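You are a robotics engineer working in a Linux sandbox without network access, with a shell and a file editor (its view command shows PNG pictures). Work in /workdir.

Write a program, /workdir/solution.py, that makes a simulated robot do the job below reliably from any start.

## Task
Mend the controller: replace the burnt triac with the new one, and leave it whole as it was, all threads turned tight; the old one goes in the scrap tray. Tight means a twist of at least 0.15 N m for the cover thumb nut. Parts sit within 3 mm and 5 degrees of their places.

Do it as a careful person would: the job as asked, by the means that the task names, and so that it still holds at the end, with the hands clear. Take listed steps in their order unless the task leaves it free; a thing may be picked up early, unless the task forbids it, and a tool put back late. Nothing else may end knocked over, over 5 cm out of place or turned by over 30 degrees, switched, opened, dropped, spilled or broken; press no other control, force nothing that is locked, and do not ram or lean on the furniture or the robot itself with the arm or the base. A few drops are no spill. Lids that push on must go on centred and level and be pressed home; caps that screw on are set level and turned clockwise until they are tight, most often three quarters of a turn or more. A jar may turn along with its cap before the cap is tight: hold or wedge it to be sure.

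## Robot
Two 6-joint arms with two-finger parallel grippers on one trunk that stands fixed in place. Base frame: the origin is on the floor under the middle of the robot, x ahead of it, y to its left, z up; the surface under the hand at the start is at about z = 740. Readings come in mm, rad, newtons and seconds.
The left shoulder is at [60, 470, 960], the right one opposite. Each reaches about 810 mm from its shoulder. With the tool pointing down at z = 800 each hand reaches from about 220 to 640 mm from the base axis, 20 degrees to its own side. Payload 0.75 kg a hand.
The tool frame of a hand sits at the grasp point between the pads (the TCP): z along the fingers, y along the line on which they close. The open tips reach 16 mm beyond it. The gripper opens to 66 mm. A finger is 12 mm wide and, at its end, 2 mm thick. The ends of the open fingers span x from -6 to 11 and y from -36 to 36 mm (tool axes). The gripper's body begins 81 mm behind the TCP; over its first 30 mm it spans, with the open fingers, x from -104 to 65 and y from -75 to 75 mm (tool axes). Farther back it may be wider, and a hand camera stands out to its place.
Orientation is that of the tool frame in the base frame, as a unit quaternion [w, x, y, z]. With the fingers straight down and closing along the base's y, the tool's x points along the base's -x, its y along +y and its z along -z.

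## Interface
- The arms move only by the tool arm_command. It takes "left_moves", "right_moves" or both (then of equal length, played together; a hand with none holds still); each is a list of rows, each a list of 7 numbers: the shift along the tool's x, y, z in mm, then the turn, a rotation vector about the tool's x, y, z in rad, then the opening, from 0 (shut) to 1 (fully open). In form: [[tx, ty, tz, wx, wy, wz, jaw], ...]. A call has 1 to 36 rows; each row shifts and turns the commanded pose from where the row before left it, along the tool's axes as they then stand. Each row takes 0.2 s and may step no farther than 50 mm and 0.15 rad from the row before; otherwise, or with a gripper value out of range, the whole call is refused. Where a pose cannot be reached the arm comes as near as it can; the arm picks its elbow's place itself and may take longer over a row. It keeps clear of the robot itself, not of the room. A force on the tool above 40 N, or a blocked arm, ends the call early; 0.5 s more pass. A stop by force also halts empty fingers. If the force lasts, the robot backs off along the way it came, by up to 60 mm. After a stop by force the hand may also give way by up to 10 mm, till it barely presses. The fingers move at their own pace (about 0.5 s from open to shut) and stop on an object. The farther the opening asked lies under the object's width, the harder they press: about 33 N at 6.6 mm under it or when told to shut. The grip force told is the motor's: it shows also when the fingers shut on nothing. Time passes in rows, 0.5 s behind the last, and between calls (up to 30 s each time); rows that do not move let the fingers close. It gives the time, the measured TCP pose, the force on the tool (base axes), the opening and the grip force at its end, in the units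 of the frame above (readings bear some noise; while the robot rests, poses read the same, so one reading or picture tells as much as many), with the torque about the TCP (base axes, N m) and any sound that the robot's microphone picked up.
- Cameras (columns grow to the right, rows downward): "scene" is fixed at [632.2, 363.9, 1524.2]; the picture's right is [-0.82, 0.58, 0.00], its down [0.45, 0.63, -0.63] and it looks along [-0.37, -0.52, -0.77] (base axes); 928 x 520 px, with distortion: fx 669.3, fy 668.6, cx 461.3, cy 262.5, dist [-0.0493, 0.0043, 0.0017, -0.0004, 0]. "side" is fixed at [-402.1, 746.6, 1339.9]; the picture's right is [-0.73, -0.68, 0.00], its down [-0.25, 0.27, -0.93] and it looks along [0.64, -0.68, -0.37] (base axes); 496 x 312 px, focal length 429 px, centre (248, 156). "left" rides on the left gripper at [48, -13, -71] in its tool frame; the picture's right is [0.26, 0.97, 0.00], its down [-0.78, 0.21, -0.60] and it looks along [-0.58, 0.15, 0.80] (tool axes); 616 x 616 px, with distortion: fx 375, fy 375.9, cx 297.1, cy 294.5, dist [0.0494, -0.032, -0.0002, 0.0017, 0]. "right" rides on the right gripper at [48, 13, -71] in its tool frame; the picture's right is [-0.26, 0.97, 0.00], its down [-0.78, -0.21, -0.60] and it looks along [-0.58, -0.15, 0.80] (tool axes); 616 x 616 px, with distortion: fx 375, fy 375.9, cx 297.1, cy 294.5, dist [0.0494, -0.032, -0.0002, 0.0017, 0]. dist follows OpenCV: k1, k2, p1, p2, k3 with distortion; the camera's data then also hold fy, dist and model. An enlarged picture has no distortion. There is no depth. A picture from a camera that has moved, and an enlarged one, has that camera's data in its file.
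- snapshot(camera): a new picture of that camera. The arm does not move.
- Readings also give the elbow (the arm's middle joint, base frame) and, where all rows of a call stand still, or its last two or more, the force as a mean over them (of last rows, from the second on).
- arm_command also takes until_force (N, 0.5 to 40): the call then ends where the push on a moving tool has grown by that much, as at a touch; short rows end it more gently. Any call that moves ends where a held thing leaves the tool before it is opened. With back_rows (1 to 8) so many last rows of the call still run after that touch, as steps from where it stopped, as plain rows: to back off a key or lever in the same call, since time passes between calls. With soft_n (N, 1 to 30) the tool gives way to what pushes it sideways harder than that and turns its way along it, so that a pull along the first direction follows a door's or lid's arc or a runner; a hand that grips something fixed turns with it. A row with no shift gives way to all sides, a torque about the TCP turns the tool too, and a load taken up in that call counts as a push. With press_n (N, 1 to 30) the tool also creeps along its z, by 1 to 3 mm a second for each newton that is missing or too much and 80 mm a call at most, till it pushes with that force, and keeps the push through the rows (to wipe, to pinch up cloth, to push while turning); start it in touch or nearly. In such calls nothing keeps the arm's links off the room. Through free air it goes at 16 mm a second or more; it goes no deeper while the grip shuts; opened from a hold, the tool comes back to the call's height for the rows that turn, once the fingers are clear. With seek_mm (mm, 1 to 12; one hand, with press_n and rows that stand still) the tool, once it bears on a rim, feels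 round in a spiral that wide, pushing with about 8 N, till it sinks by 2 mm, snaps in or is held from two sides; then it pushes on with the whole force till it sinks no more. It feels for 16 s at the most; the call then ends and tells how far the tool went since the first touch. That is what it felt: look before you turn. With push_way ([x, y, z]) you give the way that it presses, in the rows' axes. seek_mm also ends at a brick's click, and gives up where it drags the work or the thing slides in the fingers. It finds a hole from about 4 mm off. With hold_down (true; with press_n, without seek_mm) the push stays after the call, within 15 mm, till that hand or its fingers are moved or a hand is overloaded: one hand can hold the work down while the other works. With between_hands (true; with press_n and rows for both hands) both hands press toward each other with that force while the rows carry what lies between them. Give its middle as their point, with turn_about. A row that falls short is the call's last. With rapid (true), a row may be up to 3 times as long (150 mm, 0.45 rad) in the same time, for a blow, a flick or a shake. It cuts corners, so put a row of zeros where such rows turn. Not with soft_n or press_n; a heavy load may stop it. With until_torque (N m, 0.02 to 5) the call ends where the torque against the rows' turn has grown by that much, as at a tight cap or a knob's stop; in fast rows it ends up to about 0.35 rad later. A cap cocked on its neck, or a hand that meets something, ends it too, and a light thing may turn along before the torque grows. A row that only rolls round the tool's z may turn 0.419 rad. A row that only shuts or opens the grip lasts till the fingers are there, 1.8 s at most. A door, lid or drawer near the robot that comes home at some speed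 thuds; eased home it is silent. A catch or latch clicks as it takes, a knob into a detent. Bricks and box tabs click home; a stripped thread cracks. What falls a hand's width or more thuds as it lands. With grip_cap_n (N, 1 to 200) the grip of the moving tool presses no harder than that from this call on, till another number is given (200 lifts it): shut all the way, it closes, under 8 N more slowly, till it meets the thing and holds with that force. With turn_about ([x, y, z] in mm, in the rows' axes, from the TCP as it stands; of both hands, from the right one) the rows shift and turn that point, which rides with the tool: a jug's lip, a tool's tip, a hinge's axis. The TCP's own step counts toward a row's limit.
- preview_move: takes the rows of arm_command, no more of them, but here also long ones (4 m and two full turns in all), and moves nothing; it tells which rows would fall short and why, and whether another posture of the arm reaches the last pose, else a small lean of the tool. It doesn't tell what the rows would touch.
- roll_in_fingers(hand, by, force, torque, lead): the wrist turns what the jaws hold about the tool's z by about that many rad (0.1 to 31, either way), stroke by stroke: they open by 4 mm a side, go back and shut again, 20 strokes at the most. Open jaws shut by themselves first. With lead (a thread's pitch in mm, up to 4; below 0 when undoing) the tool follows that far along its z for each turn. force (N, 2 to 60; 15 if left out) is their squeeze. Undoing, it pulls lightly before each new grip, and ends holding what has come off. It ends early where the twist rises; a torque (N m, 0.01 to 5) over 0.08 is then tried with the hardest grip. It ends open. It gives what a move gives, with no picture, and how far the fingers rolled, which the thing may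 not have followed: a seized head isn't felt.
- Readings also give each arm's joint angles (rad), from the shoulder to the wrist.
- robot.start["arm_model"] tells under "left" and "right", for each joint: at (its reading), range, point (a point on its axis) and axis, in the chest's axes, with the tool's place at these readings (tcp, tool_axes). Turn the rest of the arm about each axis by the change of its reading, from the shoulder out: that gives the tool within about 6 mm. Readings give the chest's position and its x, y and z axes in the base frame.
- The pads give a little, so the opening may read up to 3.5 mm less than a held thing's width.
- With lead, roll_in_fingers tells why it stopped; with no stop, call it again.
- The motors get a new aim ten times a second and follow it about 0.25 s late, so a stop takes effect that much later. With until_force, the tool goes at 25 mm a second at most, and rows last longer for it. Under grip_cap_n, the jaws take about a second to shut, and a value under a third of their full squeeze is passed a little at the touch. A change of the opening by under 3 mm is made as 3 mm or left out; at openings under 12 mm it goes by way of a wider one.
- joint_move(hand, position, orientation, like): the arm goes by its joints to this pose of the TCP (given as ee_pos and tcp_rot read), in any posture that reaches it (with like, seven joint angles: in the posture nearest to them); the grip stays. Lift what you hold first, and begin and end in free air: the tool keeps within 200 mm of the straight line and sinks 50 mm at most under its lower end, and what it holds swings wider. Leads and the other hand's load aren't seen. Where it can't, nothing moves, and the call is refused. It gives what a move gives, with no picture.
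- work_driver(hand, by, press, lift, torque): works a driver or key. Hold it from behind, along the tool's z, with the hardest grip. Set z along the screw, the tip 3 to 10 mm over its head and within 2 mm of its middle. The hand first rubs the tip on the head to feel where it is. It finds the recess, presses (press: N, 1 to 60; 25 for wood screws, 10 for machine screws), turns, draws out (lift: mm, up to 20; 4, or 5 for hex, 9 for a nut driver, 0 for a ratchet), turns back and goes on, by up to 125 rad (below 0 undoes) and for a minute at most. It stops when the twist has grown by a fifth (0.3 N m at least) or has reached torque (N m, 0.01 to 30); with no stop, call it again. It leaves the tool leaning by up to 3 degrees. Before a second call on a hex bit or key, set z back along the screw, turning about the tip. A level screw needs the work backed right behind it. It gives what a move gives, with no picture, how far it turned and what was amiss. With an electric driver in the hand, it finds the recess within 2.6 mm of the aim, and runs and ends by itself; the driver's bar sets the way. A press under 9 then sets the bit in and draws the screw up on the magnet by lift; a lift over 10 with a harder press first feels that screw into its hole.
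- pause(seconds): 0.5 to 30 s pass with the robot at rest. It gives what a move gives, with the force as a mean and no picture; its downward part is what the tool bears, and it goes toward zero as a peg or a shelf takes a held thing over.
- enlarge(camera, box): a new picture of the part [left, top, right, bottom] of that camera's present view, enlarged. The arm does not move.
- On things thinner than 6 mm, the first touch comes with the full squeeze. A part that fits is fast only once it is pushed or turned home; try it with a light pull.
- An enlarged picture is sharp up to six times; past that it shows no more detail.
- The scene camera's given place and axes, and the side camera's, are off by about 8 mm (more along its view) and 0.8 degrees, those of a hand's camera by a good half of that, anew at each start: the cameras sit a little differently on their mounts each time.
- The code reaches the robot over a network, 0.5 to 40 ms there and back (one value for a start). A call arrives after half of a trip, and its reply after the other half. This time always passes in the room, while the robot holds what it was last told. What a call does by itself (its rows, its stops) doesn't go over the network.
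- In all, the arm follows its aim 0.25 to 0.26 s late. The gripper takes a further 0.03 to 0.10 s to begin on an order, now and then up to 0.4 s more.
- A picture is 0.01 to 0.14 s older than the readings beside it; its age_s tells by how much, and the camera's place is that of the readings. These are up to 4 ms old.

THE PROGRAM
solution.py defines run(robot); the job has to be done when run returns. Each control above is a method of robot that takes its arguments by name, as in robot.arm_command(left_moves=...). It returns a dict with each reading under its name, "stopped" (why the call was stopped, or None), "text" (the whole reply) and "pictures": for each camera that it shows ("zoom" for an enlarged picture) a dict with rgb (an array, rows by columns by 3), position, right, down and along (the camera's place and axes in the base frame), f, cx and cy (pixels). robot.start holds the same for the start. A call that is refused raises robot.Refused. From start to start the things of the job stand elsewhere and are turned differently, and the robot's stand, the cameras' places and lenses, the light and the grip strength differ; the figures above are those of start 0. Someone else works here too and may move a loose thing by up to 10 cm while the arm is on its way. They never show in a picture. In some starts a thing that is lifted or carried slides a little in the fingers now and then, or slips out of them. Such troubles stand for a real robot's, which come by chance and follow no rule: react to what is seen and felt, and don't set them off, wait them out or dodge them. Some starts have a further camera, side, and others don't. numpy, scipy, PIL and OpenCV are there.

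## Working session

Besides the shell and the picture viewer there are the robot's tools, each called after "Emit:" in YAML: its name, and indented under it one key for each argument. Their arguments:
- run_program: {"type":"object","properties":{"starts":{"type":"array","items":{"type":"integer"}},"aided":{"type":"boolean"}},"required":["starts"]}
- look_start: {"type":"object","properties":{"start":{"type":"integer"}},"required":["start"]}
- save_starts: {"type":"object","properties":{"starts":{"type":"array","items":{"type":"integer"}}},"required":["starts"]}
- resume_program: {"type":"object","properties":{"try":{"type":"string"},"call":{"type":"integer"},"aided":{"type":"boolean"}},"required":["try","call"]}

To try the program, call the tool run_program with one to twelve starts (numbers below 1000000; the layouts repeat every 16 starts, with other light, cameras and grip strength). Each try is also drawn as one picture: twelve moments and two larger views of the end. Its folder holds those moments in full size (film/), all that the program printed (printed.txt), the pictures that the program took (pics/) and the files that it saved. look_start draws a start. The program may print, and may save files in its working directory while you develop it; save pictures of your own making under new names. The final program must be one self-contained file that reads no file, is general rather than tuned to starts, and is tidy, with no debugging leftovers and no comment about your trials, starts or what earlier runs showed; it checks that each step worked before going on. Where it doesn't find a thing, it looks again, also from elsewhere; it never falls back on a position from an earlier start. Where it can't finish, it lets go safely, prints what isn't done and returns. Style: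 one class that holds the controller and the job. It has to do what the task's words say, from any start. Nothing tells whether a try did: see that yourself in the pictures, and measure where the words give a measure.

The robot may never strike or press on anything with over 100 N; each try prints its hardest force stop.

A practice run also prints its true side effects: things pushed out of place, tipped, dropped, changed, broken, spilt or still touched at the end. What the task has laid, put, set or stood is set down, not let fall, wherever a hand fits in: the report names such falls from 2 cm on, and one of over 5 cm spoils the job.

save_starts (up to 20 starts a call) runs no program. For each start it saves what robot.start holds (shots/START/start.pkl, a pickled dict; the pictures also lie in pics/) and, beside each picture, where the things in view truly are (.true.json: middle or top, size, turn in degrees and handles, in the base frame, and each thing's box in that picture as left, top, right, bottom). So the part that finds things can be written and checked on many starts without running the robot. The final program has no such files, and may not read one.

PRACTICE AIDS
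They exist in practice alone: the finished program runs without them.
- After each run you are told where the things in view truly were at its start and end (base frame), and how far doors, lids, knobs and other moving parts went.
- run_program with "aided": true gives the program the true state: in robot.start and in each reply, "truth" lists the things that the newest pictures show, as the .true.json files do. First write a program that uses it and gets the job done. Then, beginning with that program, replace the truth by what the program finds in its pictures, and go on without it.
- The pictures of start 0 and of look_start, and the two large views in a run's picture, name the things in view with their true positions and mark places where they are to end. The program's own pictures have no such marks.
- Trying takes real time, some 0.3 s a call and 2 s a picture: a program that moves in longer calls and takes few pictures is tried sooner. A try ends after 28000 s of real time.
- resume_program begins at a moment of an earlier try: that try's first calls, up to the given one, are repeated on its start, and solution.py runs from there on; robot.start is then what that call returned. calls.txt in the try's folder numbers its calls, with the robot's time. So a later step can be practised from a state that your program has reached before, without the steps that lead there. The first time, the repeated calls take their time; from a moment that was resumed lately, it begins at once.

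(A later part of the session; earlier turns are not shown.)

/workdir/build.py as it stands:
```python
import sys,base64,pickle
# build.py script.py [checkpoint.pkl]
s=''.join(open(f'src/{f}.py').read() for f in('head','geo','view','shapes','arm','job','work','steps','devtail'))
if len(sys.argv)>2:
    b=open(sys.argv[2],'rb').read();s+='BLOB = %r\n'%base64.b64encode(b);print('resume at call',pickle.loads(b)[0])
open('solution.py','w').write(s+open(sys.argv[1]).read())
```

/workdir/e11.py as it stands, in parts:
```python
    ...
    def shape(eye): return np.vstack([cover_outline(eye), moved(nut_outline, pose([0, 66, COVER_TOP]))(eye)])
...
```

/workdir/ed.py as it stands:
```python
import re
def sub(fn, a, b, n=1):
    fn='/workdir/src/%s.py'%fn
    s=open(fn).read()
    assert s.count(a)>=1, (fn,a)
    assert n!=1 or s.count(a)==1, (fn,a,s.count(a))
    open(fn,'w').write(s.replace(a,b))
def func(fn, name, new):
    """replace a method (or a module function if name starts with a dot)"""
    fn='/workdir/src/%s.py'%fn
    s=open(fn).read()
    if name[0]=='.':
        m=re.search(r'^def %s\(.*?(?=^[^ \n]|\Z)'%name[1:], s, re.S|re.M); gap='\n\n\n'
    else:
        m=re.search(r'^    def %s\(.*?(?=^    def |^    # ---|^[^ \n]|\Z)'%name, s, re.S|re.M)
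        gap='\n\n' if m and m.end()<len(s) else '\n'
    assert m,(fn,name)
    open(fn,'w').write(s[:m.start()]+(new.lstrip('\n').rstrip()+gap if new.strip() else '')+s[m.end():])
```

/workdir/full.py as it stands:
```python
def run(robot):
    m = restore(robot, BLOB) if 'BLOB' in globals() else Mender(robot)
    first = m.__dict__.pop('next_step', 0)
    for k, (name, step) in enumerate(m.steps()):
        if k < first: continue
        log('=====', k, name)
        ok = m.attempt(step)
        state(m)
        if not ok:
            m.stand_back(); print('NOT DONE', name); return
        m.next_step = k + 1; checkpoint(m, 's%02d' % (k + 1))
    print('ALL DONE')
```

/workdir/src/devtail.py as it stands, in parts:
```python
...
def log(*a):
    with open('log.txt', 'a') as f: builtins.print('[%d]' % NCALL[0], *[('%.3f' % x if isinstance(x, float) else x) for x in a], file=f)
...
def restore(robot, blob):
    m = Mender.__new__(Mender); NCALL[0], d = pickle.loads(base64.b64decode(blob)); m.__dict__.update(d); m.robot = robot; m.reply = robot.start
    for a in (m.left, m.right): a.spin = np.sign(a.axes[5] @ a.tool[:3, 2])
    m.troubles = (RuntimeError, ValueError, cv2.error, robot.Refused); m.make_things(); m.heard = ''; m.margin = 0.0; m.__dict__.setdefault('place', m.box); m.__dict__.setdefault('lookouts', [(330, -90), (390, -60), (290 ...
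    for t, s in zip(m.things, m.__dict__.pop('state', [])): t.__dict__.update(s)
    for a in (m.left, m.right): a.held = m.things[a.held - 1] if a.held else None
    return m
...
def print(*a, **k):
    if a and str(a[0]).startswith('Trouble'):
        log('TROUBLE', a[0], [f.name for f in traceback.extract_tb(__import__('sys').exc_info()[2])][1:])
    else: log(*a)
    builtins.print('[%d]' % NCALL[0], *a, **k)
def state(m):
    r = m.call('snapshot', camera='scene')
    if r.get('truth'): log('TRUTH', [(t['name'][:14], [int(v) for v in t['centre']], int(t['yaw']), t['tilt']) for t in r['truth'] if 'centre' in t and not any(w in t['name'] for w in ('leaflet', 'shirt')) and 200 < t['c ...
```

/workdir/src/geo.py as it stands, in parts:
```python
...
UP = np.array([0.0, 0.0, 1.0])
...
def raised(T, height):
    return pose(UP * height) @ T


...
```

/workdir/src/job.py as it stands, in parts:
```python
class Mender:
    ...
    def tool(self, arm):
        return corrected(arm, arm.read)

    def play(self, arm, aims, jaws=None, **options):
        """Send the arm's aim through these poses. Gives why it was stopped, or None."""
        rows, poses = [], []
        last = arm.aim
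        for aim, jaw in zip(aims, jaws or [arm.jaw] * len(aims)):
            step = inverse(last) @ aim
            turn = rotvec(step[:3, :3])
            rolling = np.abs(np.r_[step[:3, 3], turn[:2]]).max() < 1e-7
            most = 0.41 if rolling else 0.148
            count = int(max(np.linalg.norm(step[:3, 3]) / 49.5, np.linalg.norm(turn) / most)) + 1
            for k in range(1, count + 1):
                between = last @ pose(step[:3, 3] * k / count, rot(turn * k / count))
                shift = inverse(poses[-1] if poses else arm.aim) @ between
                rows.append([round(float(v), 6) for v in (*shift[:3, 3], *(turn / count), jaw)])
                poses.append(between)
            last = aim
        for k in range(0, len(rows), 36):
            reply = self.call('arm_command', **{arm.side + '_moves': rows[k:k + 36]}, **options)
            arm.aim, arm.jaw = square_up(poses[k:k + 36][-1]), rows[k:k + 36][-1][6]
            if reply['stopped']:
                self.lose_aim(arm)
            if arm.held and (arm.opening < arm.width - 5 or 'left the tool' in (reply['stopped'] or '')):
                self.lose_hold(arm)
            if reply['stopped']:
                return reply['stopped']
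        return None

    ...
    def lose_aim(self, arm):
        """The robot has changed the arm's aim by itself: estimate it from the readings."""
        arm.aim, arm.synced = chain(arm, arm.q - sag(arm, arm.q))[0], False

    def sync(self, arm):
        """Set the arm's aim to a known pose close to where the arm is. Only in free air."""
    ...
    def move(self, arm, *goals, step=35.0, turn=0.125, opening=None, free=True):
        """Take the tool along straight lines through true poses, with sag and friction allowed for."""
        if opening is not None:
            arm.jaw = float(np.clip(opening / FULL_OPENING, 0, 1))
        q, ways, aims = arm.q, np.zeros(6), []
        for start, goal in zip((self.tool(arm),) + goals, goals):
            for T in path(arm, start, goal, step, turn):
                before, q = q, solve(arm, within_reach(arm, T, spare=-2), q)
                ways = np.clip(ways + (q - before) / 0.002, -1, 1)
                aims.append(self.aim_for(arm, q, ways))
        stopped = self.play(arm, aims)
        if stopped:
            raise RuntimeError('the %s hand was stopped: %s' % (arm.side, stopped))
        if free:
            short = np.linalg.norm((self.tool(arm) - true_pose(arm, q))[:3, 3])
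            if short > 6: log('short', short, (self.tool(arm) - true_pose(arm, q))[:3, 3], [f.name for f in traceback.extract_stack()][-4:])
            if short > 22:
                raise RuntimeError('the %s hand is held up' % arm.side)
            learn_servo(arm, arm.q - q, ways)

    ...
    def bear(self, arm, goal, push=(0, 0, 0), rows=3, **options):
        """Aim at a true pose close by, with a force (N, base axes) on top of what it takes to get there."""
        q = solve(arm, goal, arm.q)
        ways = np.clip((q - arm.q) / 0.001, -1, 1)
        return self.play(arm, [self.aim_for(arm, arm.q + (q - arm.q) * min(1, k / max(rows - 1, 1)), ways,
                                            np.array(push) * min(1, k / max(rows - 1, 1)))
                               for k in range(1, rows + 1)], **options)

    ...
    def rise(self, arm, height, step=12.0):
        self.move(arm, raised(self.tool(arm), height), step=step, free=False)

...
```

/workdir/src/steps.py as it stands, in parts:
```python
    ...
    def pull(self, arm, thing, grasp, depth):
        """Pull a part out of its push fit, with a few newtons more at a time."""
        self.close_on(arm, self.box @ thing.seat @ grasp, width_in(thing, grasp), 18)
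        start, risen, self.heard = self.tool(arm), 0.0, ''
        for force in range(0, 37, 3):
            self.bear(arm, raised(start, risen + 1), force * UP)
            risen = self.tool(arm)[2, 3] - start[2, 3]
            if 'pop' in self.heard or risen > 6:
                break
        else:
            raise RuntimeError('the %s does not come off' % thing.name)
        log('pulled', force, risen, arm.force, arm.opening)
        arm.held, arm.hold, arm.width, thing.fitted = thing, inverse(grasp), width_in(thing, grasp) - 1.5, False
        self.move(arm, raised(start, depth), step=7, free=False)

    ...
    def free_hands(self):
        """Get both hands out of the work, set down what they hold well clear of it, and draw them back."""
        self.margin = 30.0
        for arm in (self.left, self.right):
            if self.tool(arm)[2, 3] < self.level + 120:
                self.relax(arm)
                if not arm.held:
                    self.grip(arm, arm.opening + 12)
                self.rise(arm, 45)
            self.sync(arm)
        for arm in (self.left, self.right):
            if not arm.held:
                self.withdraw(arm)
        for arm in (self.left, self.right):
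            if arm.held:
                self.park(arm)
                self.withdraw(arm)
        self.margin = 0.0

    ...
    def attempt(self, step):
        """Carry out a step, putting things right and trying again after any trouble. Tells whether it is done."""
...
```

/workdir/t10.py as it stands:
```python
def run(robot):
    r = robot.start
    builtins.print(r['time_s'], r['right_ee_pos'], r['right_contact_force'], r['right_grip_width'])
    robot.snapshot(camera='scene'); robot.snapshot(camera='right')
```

View /workdir/runs/065_start141/film.png

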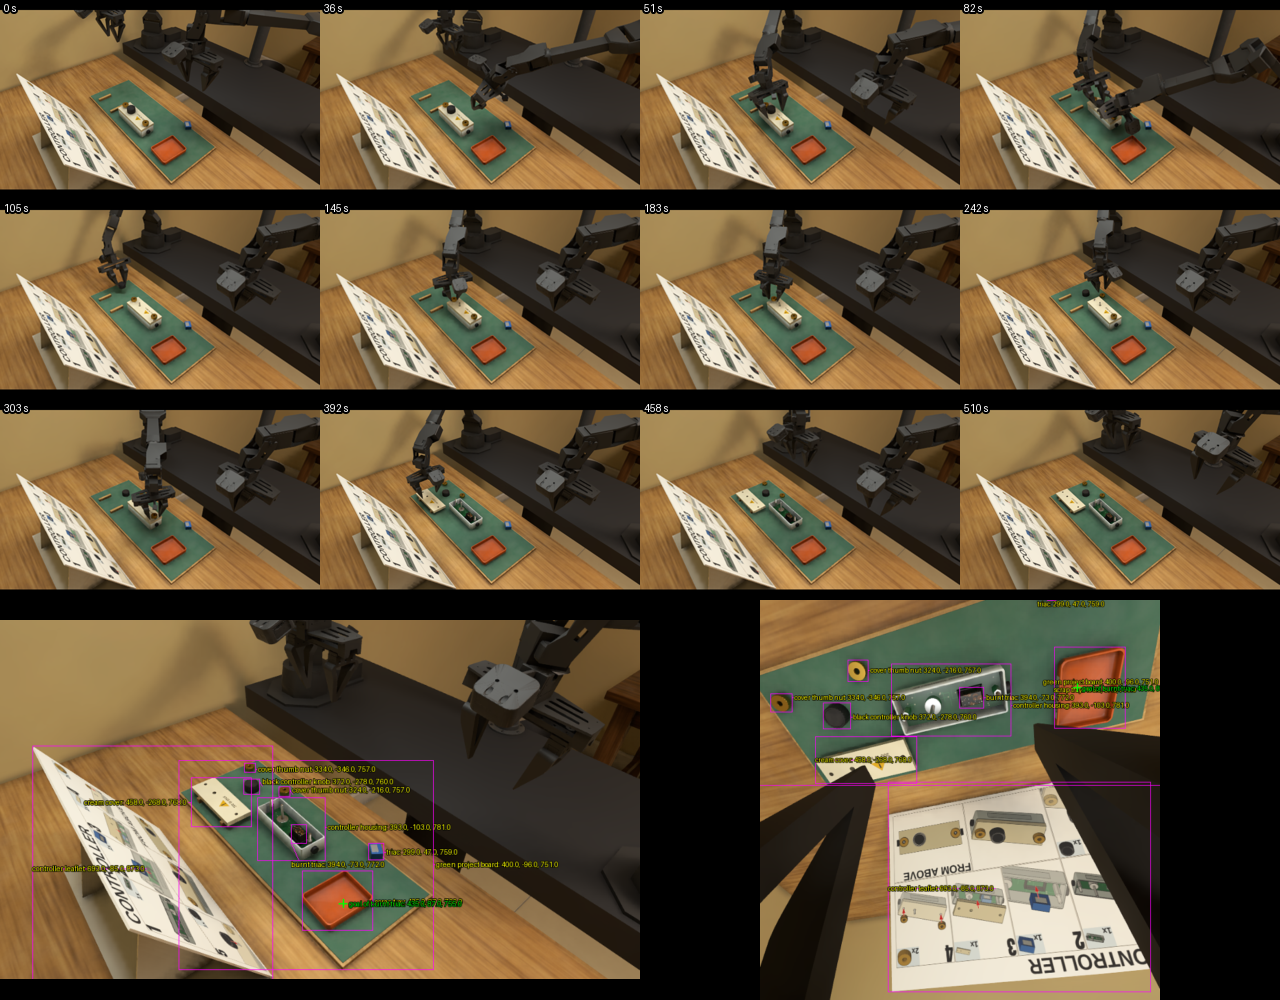

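View /workdir/runs/065_start138/film.png

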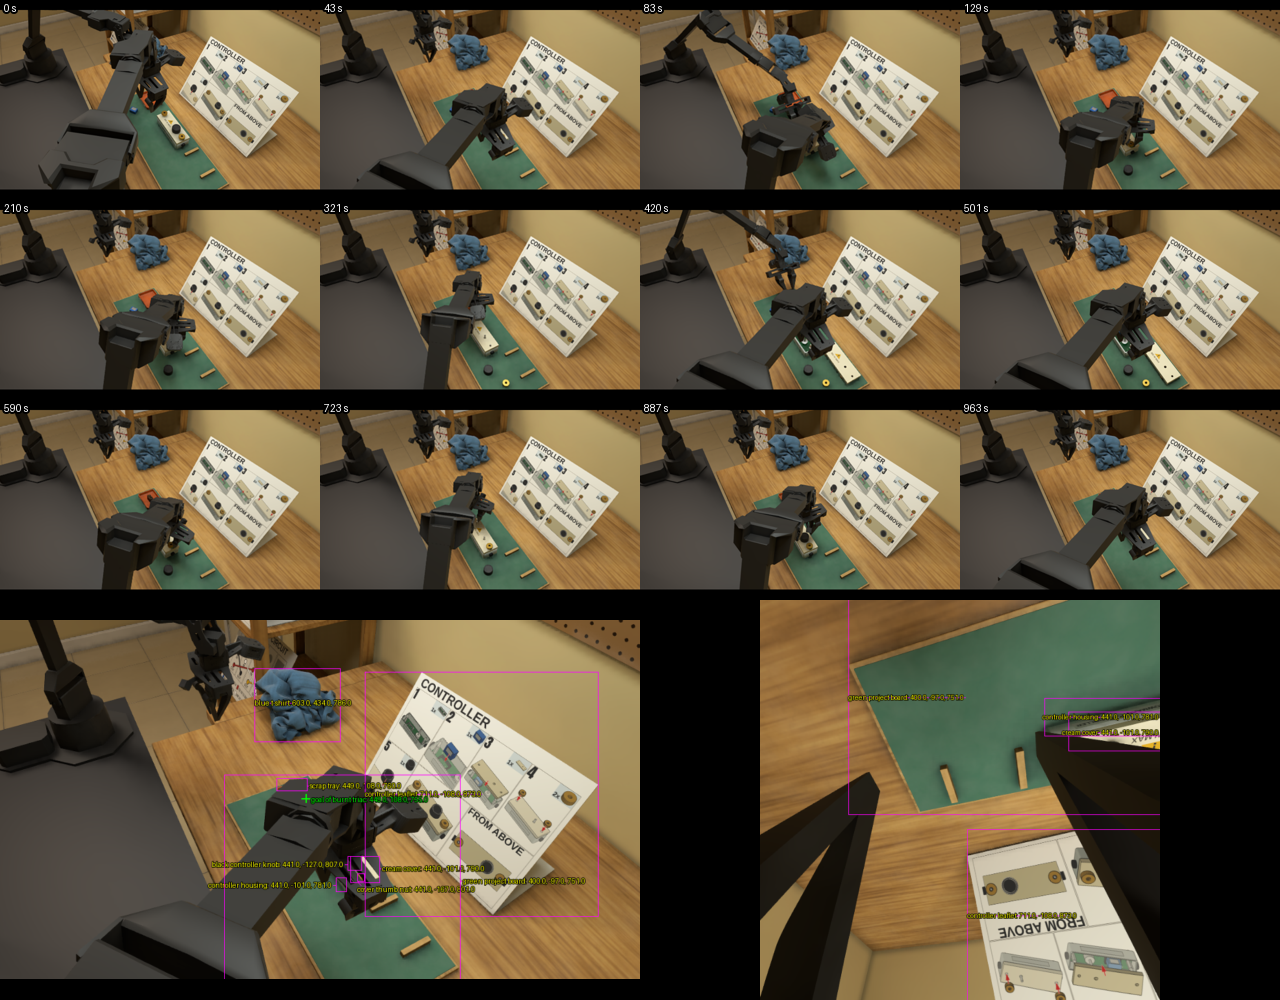

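```bash
cd /workdir; grep -h "burnt" runs/065_start138/log.txt | grep TRUTH | tail -8 | grep -o "('burnt triac[^)]*)"; python3 - <<'E'
import re,glob
for r in sorted(glob.glob('runs/0[3-6]*_start*/log.txt')):
    L=open(r).read().split('\n'); out=[]
    for i,l in enumerate(L):
        if '] pulled' in l:
            p=l.split(); out.append('%s %s %s'%(p[2],p[3],'pop' if 'pop' in L[i-1] else 'NOPOP'))
        if 'limit' in l or 'does not come off' in l: out.append(l[:80])
    if out: print(r[5:-8],out)
E
```

```text
('burnt triac', [388, -76, 772], -88, 0)
('burnt triac', [448, 107, 766], -88, 0)
('burnt triac', [448, 107, 766], -88, 0)
('burnt triac', [448, 107, 766], -88, 0)
('burnt triac', [448, 107, 766], -88, 0)
('burnt triac', [448, 107, 766], -88, 0)
('burnt triac', [448, 107, 766], -88, 0)
('burnt triac', [448, 107, 766], -88, 0)
032_start0 ['12 5.391 pop', '6 8.213 pop']
032_start10 ['6 5.254 pop']
032_start11 ['6 3.970 pop', '3 2.680 pop']
032_start12 ['9 4.248 pop', '9 2.221 pop']
032_start13 ['6 4.209 pop', '6 6.242 pop']
032_start2 ['6 3.121 pop', '0 2.009 pop']
032_start3 ['12 6.913 pop', '3 2.681 pop']
032_start4 ['9 6.454 pop', '9 10.461 pop']
032_start5 ['9 5.851 pop', '3 3.605 pop']
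032_start7 ['12 6.444 pop', '3 5.245 pop']
032_start8 ['3 2.388 pop', '0 1.894 pop']
032_start9 ['6 4.232 pop', '9 15.317 pop']
033_start1 ['27 30.675 pop', '9 3.515 pop']
033_start10 ['9 4.898 pop', '3 2.892 pop']
033_start14 ['15 6.336 pop', '0 2.767 pop']
033_start15 ['12 5.753 pop', '3 3.139 pop']
033_start16 ['12 3.677 pop', '6 0.005 pop']
033_start18 ['9 5.817 pop', '6 2.924 pop']
033_start19 ['3 3.779 pop', '9 13.418 pop']
033_start23 ['3 2.535 pop', '6 3.188 pop', '[551] !! stopped in row 8 (right hand): the force on the tool passed its limit a', '[596] !! stopped in row 2 (right hand): the force on the tool passed its limit a', '[596] TROUBLE Trouble: the right hand was stopped: stopped in row 2 (right hand)', '[601] !! stopped in row 2 (right hand): the force on the tool passed its limit a', '[601] TROUBLE Trouble: the right hand was stopped: stopped in row 2 (right hand)', '[606] !! stopped in row 2 (right hand): the force on the tool passed its limit a', '[606] TROUBLE Trouble: the right hand was stopped: stopped in row 2 (right hand)', '[611] !! stopped in row 2 (right hand): the force on the tool passed its limit a', '[611] TROUBLE Trouble: the right hand was stopped: stopped in row 2 (right hand)']
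033_start28 ['6 6.506 pop', '6 13.231 pop']
033_start4 ['9 6.654 pop', '12 12.079 pop']
033_start6 ['12 6.410 pop', '0 2.089 pop']
036_start4 ['12 24.855 pop']
037_start21 ['6 3.384 pop', '3 2.684 pop']
037_start23 ['6 3.054 pop', '6 6.954 pop']
037_start32 ['9 4.670 pop', '0 2.702 pop']
037_start33 ['3 4.642 pop', '6 8.954 pop']
037_start34 ['12 7.599 pop', '3 2.821 pop']
037_start35 ['3 2.952 pop', '3 3.313 pop']
037_start36 ['9 6.049 pop', '9 15.380 pop']
037_start37 ['12 5.220 pop', '3 2.614 pop']
037_start38 ['6 4.085 pop', '0 1.999 pop']
037_start39 ['12 6.580 pop', '6 3.475 pop']
037_start40 ['9 3.694 pop', '12 21.840 pop']
037_start41 ['12 5.624 pop', '0 3.439 pop']
041_start107 ['12 6.444 pop', '3 2.967 pop']
041_start112 ['3 3.465 pop', '3 2.423 pop']
041_start113 ['15 6.545 pop', '15 20.982 pop']
041_start114 ['3 3.289 pop', '0 3.118 pop']
041_start115 ['15 6.599 pop', '0 2.412 pop']
041_start116 ['9 5.390 pop', '3 3.416 pop']
041_start117 ['9 6.278 pop', '3 2.007 pop']
041_start118 ['9 6.544 pop', '3 2.672 pop']
041_start119 ['12 5.592 pop', '3 -0.002 pop']
041_start120 ['9 2.500 pop', '3 3.330 pop']
041_start121 ['6 4.420 pop', '[200] !! stopped in row 6 (right hand): the force on the tool passed its limit a']
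041_start122 ['15 7.418 pop', '3 3.602 pop']
050_start123 ['6 4.392 pop', '3 2.481 pop']
050_start124 ['12 5.518 pop', '6 2.807 pop']
050_start125 ['6 2.799 pop', '9 16.008 pop']
050_start126 ['12 6.645 pop', '3 3.032 pop']
050_start127 ['6 2.223 pop', '9 18.725 pop']
050_start128 ['24 32.447 pop', '3 3.601 pop']
050_start129 ['9 5.972 pop', '0 2.514 pop']
050_start130 ['6 4.724 pop', '0 -0.097 pop']
050_start131 ['12 5.282 pop', '3 2.303 pop']
050_start132 ['6 3.166 pop', '6 2.105 pop']
050_start133 ['9 4.791 pop', '9 13.358 pop']
050_start134 ['15 6.116 pop', '3 2.387 pop']
065_start135 ['9 3.686 pop', '3 3.314 pop']
065_start136 ['15 7.224 pop', '0 2.289 pop']
065_start137 ['3 3.620 pop', '0 2.524 pop']
065_start138 ['12 6.569 pop', '6 8.247 pop']
065_start139 ['18 10.382 pop', '3 1.794 pop']
065_start140 ['9 6.078 pop', '3 3.620 pop']
065_start141 ['[85] !! stopped in row 3 (left hand): the force on the tool passed its limit at ', '21 6.778 pop']
065_start142 ['12 7.937 pop', '3 5.740 pop']
065_start143 ['24 31.134 pop', '3 1.817 pop']
065_start144 ['3 3.271 pop', '12 2.605 pop']
065_start145 ['12 5.931 pop', '0 1.920 pop']
065_start146 ['6 3.868 pop', '9 17.857 pop']
```

```bash
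cd /workdir; cat runs/051_start208/printed.txt; sed -n 62,135p runs/051_start208/calls.txt | tr '\n' ';'; ls runs/051_start208/pics | grep png | sed -n 24,50p | tr '\n' ' '
```

```text
Trouble: the knob does not come off.
The triac is replaced, and the controller is whole again.
62 63.3 s arm_command;63 63.4 s snapshot;64 66.6 s arm_command;65 70.0 s arm_command;66 70.0 s snapshot;67 71.3 s arm_command;68 72.4 s arm_command;69 74.1 s arm_command;70 77.6 s arm_command;71 77.6 s snapshot;72 78.5 s arm_command;73 79.6 s arm_command;74 80.5 s arm_command;75 81.5 s arm_command;76 82.4 s arm_command;77 83.4 s arm_command;78 84.3 s arm_command;79 85.4 s arm_command;80 86.6 s arm_command;81 87.9 s arm_command;82 89.0 s arm_command;83 90.2 s arm_command;84 91.3 s arm_command;85 92.4 s arm_command;86 93.6 s arm_command;87 94.7 s arm_command;88 95.8 s arm_command;89 97.0 s arm_command;90 98.1 s arm_command;91 99.2 s arm_command;92 100.5 s arm_command;93 101.8 s arm_command;94 103.4 s arm_command;95 104.3 s arm_command;96 105.2 s arm_command;97 106.6 s arm_command;98 109.9 s arm_command;99 113.3 s arm_command;100 115.1 s arm_command;101 115.1 s snapshot;102 117.3 s arm_command;103 120.9 s arm_command;104 120.9 s snapshot;105 122.2 s arm_command;106 123.3 s arm_command;107 125.0 s arm_command;108 128.2 s arm_command;109 128.3 s snapshot;110 129.1 s arm_command;111 130.5 s arm_command;112 131.5 s arm_command;113 132.4 s arm_command;114 133.3 s arm_command;115 134.3 s arm_command;116 135.4 s arm_command;117 136.6 s arm_command;118 137.7 s arm_command;119 138.8 s arm_command;120 140.0 s arm_command;121 141.1 s arm_command;122 142.2 s arm_command;123 143.4 s arm_command;124 144.5 s arm_command;125 145.9 s arm_command;126 149.5 s arm_command;127 149.5 s snapshot;128 151.4 s arm_command;129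 151.4 s snapshot;130 152.2 s arm_command;131 152.2 s enlarge;132 153.2 s arm_command;133 154.5 s arm_command;134 155.5 s arm_command;135 156.4 s arm_command;050_left.png 051_zoom.png 053_left.png 054_zoom.png 058_right.png 072_right.png 076_left.png 083_right.png 119_right.png 123_left.png 129_right.png 149_right.png 152_right.png 154_zoom.png 162_right.png 164_right.png 177_zoom.png 208_zoom.png 217_zoom.png 225_zoom.png 233_zoom.png 242_zoom.png 251_zoom.png 259_zoom.png 267_right.png 270_right.png 273_right.png 
```

```bash
cd /workdir; ls runs/065_start141/film; python3 - <<'E'
import cv2,glob
f=sorted(glob.glob('runs/065_start141/film/*'))
print(f)
im=cv2.imread([x for x in f if x.endswith(('png','jpg'))][3]); print(im.shape)
h,w=im.shape[:2]
cv2.imwrite('view/a.png',cv2.resize(im[:int(h*.8),int(w*.2):int(w*.75)],None,fx=2.2,fy=2.2,interpolation=cv2.INTER_CUBIC))
E
```

```text
00_0s.png
01_36s.png
02_51s.png
03_82s.png
04_105s.png
05_145s.png
06_183s.png
07_242s.png
08_303s.png
09_392s.png
10_458s.png
11_510s.png
['runs/065_start141/film/00_0s.png', 'runs/065_start141/film/01_36s.png', 'runs/065_start141/film/02_51s.png', 'runs/065_start141/film/03_82s.png', 'runs/065_start141/film/04_105s.png', 'runs/065_start141/film/05_145s.png', 'runs/065_start141/film/06_183s.png', 'runs/065_start141/film/07_242s.png', 'runs/065_start141/film/08_303s.png', 'runs/065_start141/film/09_392s.png', 'runs/065_start141/film/10_458s.png', 'runs/065_start141/film/11_510s.png']
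(400, 640, 3)
```

View /workdir/view/a.png

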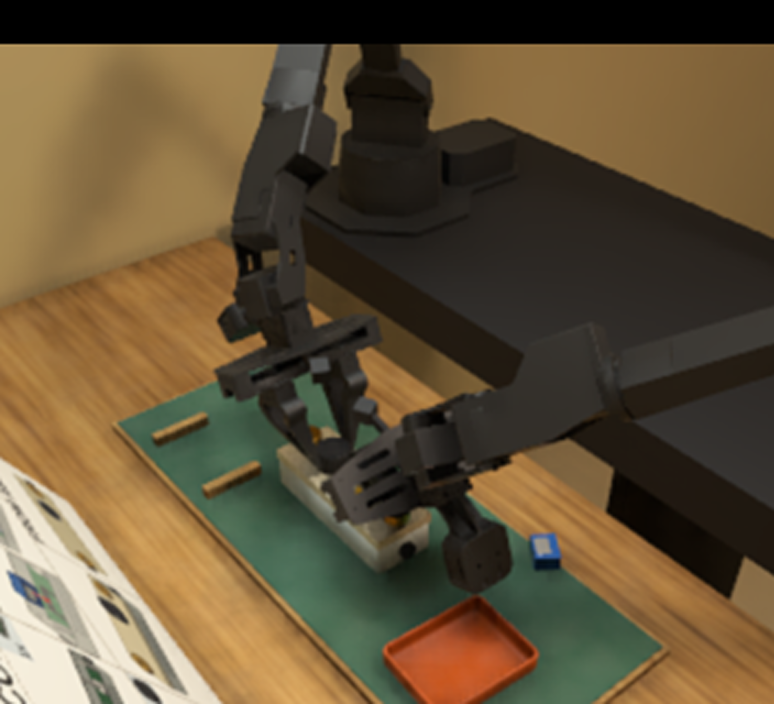

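```bash
cd /workdir; cat > e39.py <<'E'
from ed import *
sub('job', '''            if reply['stopped']:
                self.lose_aim(arm)
''', '''            for hand in (self.left, self.right):
                if reply['stopped'] and (hand is arm or hand.side + ' hand' in reply['stopped']):
                    self.lose_aim(hand)
''')
sub('job', '''            if short > 22:
''', '''            if short > 22:
                self.lose_aim(arm)
''')
sub('steps', '''            self.bear(arm, raised(start, risen + 1), force * UP)
            risen = self.tool(arm)[2, 3] - start[2, 3]
            if 'pop' in self.heard or risen > 6:
                break
        else:
            raise RuntimeError('the %s does not come off' % thing.name)
''', '''            stopped = self.bear(arm, raised(start, risen + 1), force * UP)
            risen = self.tool(arm)[2, 3] - start[2, 3]
            log('pulling', force, risen, self.left.force, self.right.force, self.tool(self.left)[2, 3])
            if stopped or 'pop' in self.heard or risen > 10:
                break
        if 'pop' not in self.heard and risen < 10:
            raise RuntimeError('the %s does not come off' % thing.name)
''')
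sub('steps', '''                self.rise(arm, 45)
            self.sync(arm)
''', '''                self.rise(arm, 45)
            self.lose_aim(arm)
            self.sync(arm)
''')
E
python3 e39.py
cat > t11.py <<'E'
def run(robot):
    m = restore(robot, BLOB)
    m.attempt(m.take_knob_off)
    state(m)
E
python3 build.py t11.py runs/065_start141/ck_s03.pkl
```

```text
resume at call 64
```

Emit:
resume_program:
  try: "065_start141"
  call: 64
  aided: true

```text
start 141: the program ran to its end; ended at 104 s after 34 calls; force stops 0; side effects: none; picture: runs/066_start141/film.png
truly, at the start (base frame, mm): cream cover middle [444.0, -97.0, 790.0], turned -90.0 degrees; triac middle [299.0, 47.0, 759.0], turned 54.0 degrees; cover thumb nut middle [444.0, -31.0, 801.0], turned -90.0 degrees; cover thumb nut middle [444.0, -163.0, 801.0], turned -90.0 degrees; black controller knob middle [444.0, -123.0, 807.0], turned -90.0 degrees; scrap tray top [435.0, 87.0, 755.0], turned -4.0 degrees; scrap tray middle [435.0, 87.0, 760.0], turned -4.0 degrees; controller housing middle [444.0, -97.0, 781.0], turned -90.0 degrees; green project board middle [399.0, -97.0, 751.0], turned -90.0 degrees; controller leaflet middle [693.0, -85.0, 873.0], turned -91.0 degrees
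truly, at the end (base frame, mm): cream cover middle [398.0, -105.0, 790.0], turned -91.0 degrees; triac middle [299.0, 47.0, 759.0], turned 54.0 degrees; cover thumb nut middle [399.0, -39.0, 801.0], turned -91.0 degrees; cover thumb nut middle [397.0, -171.0, 801.0], turned -91.0 degrees; black controller knob middle [324.0, -218.0, 760.0], turned -90.0 degrees; scrap tray top [435.0, 87.0, 755.0], turned -4.0 degrees; controller housing middle [398.0, -105.0, 781.0], turned -91.0 degrees; green project board middle [399.0, -97.0, 751.0], turned -90.0 degrees; scrap tray middle [435.0, 87.0, 760.0], turned -4.0 degrees; controller leaflet middle [693.0, -85.0, 873.0], turned -91.0 degrees
```

```bash
cd /workdir; cut -c1-200 runs/066_start141/log.txt
```

```text
[67] controller 0.869 0.494 [ 0.25 -1.52  0.91 -0.03 -0.03  0.21]
[72] controller 0.753 0.692 [ 0.7   2.48 -0.94  0.28  0.03 -0.38]
[79] gripped 32.400
[80] pulling 0 0.106 [-2.9  5.1 25.6] [ 3.6  1.9 -5.5] 808.409
[81] pulling 3 0.078 [-2.9  4.5 24.6] [ 3.8  1.4 -6.7] 808.409
[82] pulling 6 0.274 [-3.5  5.3 25.7] [  2.2   3.2 -16.1] 808.459
[83] !!  ['heard: pop']
[83] pulling 9 4.886 [-1.2  3.5 24.3] [-2.5 -3.2 -4.8] 808.416
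[83] pulled 9 4.886 [-2.5 -3.2 -4.8] 32.400
[88] controller 0.931 0.564 [-0.3  -0.59  0.3   0.08 -0.27  0.24]
[90] free? 52 0
[92] hold knob 0.778 0.768 [-0.75 -0.05 -1.16 -0.03  0.96 -0.01]
[94] put knob [ 0.35  0.05 -0.25 -0.07 -0.06 -0.17]
[98] TRUTH [('cream cover', [398, -105, 790], -91, 0), ('triac', [299, 47, 759], 54, 90), ('cover thumb nu', [399, -39, 801], -91, 0), ('cover thumb nu', [397, -171, 801], -91, 0), ('black controll', 
```

```bash
cd /workdir; python3 build.py t10.py
```

```text
(no output)
```

Emit:
resume_program:
  try: "051_start204"
  call: 674

```text
start 204: the program ran to its end; ended at 844 s after 2 calls; force stops 0; side effects: mend box was pushed out of place; mend knob is still touched; picture: runs/067_start204/film.png
truly, at the start (base frame, mm): cream cover middle [444.0, -47.0, 790.0], turned -90.0 degrees; triac middle [304.0, 71.0, 759.0], turned -17.0 degrees; cover thumb nut middle [444.0, 19.0, 801.0], turned -90.0 degrees; cover thumb nut middle [444.0, -113.0, 801.0], turned -90.0 degrees; black controller knob middle [444.0, -73.0, 807.0], turned -90.0 degrees; scrap tray top [429.0, 139.0, 755.0], turned -85.0 degrees; scrap tray middle [429.0, 139.0, 760.0], turned -85.0 degrees; controller housing middle [444.0, -47.0, 781.0], turned -90.0 degrees; green project board middle [399.0, -47.0, 751.0], turned -90.0 degrees
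truly, at the end (base frame, mm): cream cover middle [391.0, 2.0, 790.0], turned -85.0 degrees; cover thumb nut middle [418.0, -297.0, 757.0], turned 26.0 degrees; cover thumb nut middle [397.0, -64.0, 801.0], turned -35.0 degrees; black controller knob middle [373.0, -126.0, 826.0], turned -91.0 degrees; burnt triac middle [431.0, 137.0, 766.0], turned -91.0 degrees; scrap tray top [429.0, 139.0, 755.0], turned -86.0 degrees; green project board middle [400.0, -46.0, 751.0], turned -90.0 degrees; controller housing middle [391.0, 1.0, 781.0], turned -85.0 degrees; scrap tray middle [429.0, 139.0, 760.0], turned -86.0 degrees; controller leaflet middle [731.0, -40.0, 873.0], turned -95.0 degrees; blue t-shirt middle [603.0, 484.0, 786.0], its own corners (two of the hem, then the upper outer ends) [[561.0, 386.0, 742.0], [579.0, 418.0, 741.0], [642.0, 387.0, 770.0], [629.0, 388.0, 744.0]], the middle of its top edge [624.0, 543.0, 819.0], 12% lying open
844.0 [378.0, -123.5, 839.0] [0.5, 0.3, 1.1] 32.2
```

```bash
cd /workdir; python3 build.py full.py
```

```text
(no output)
```

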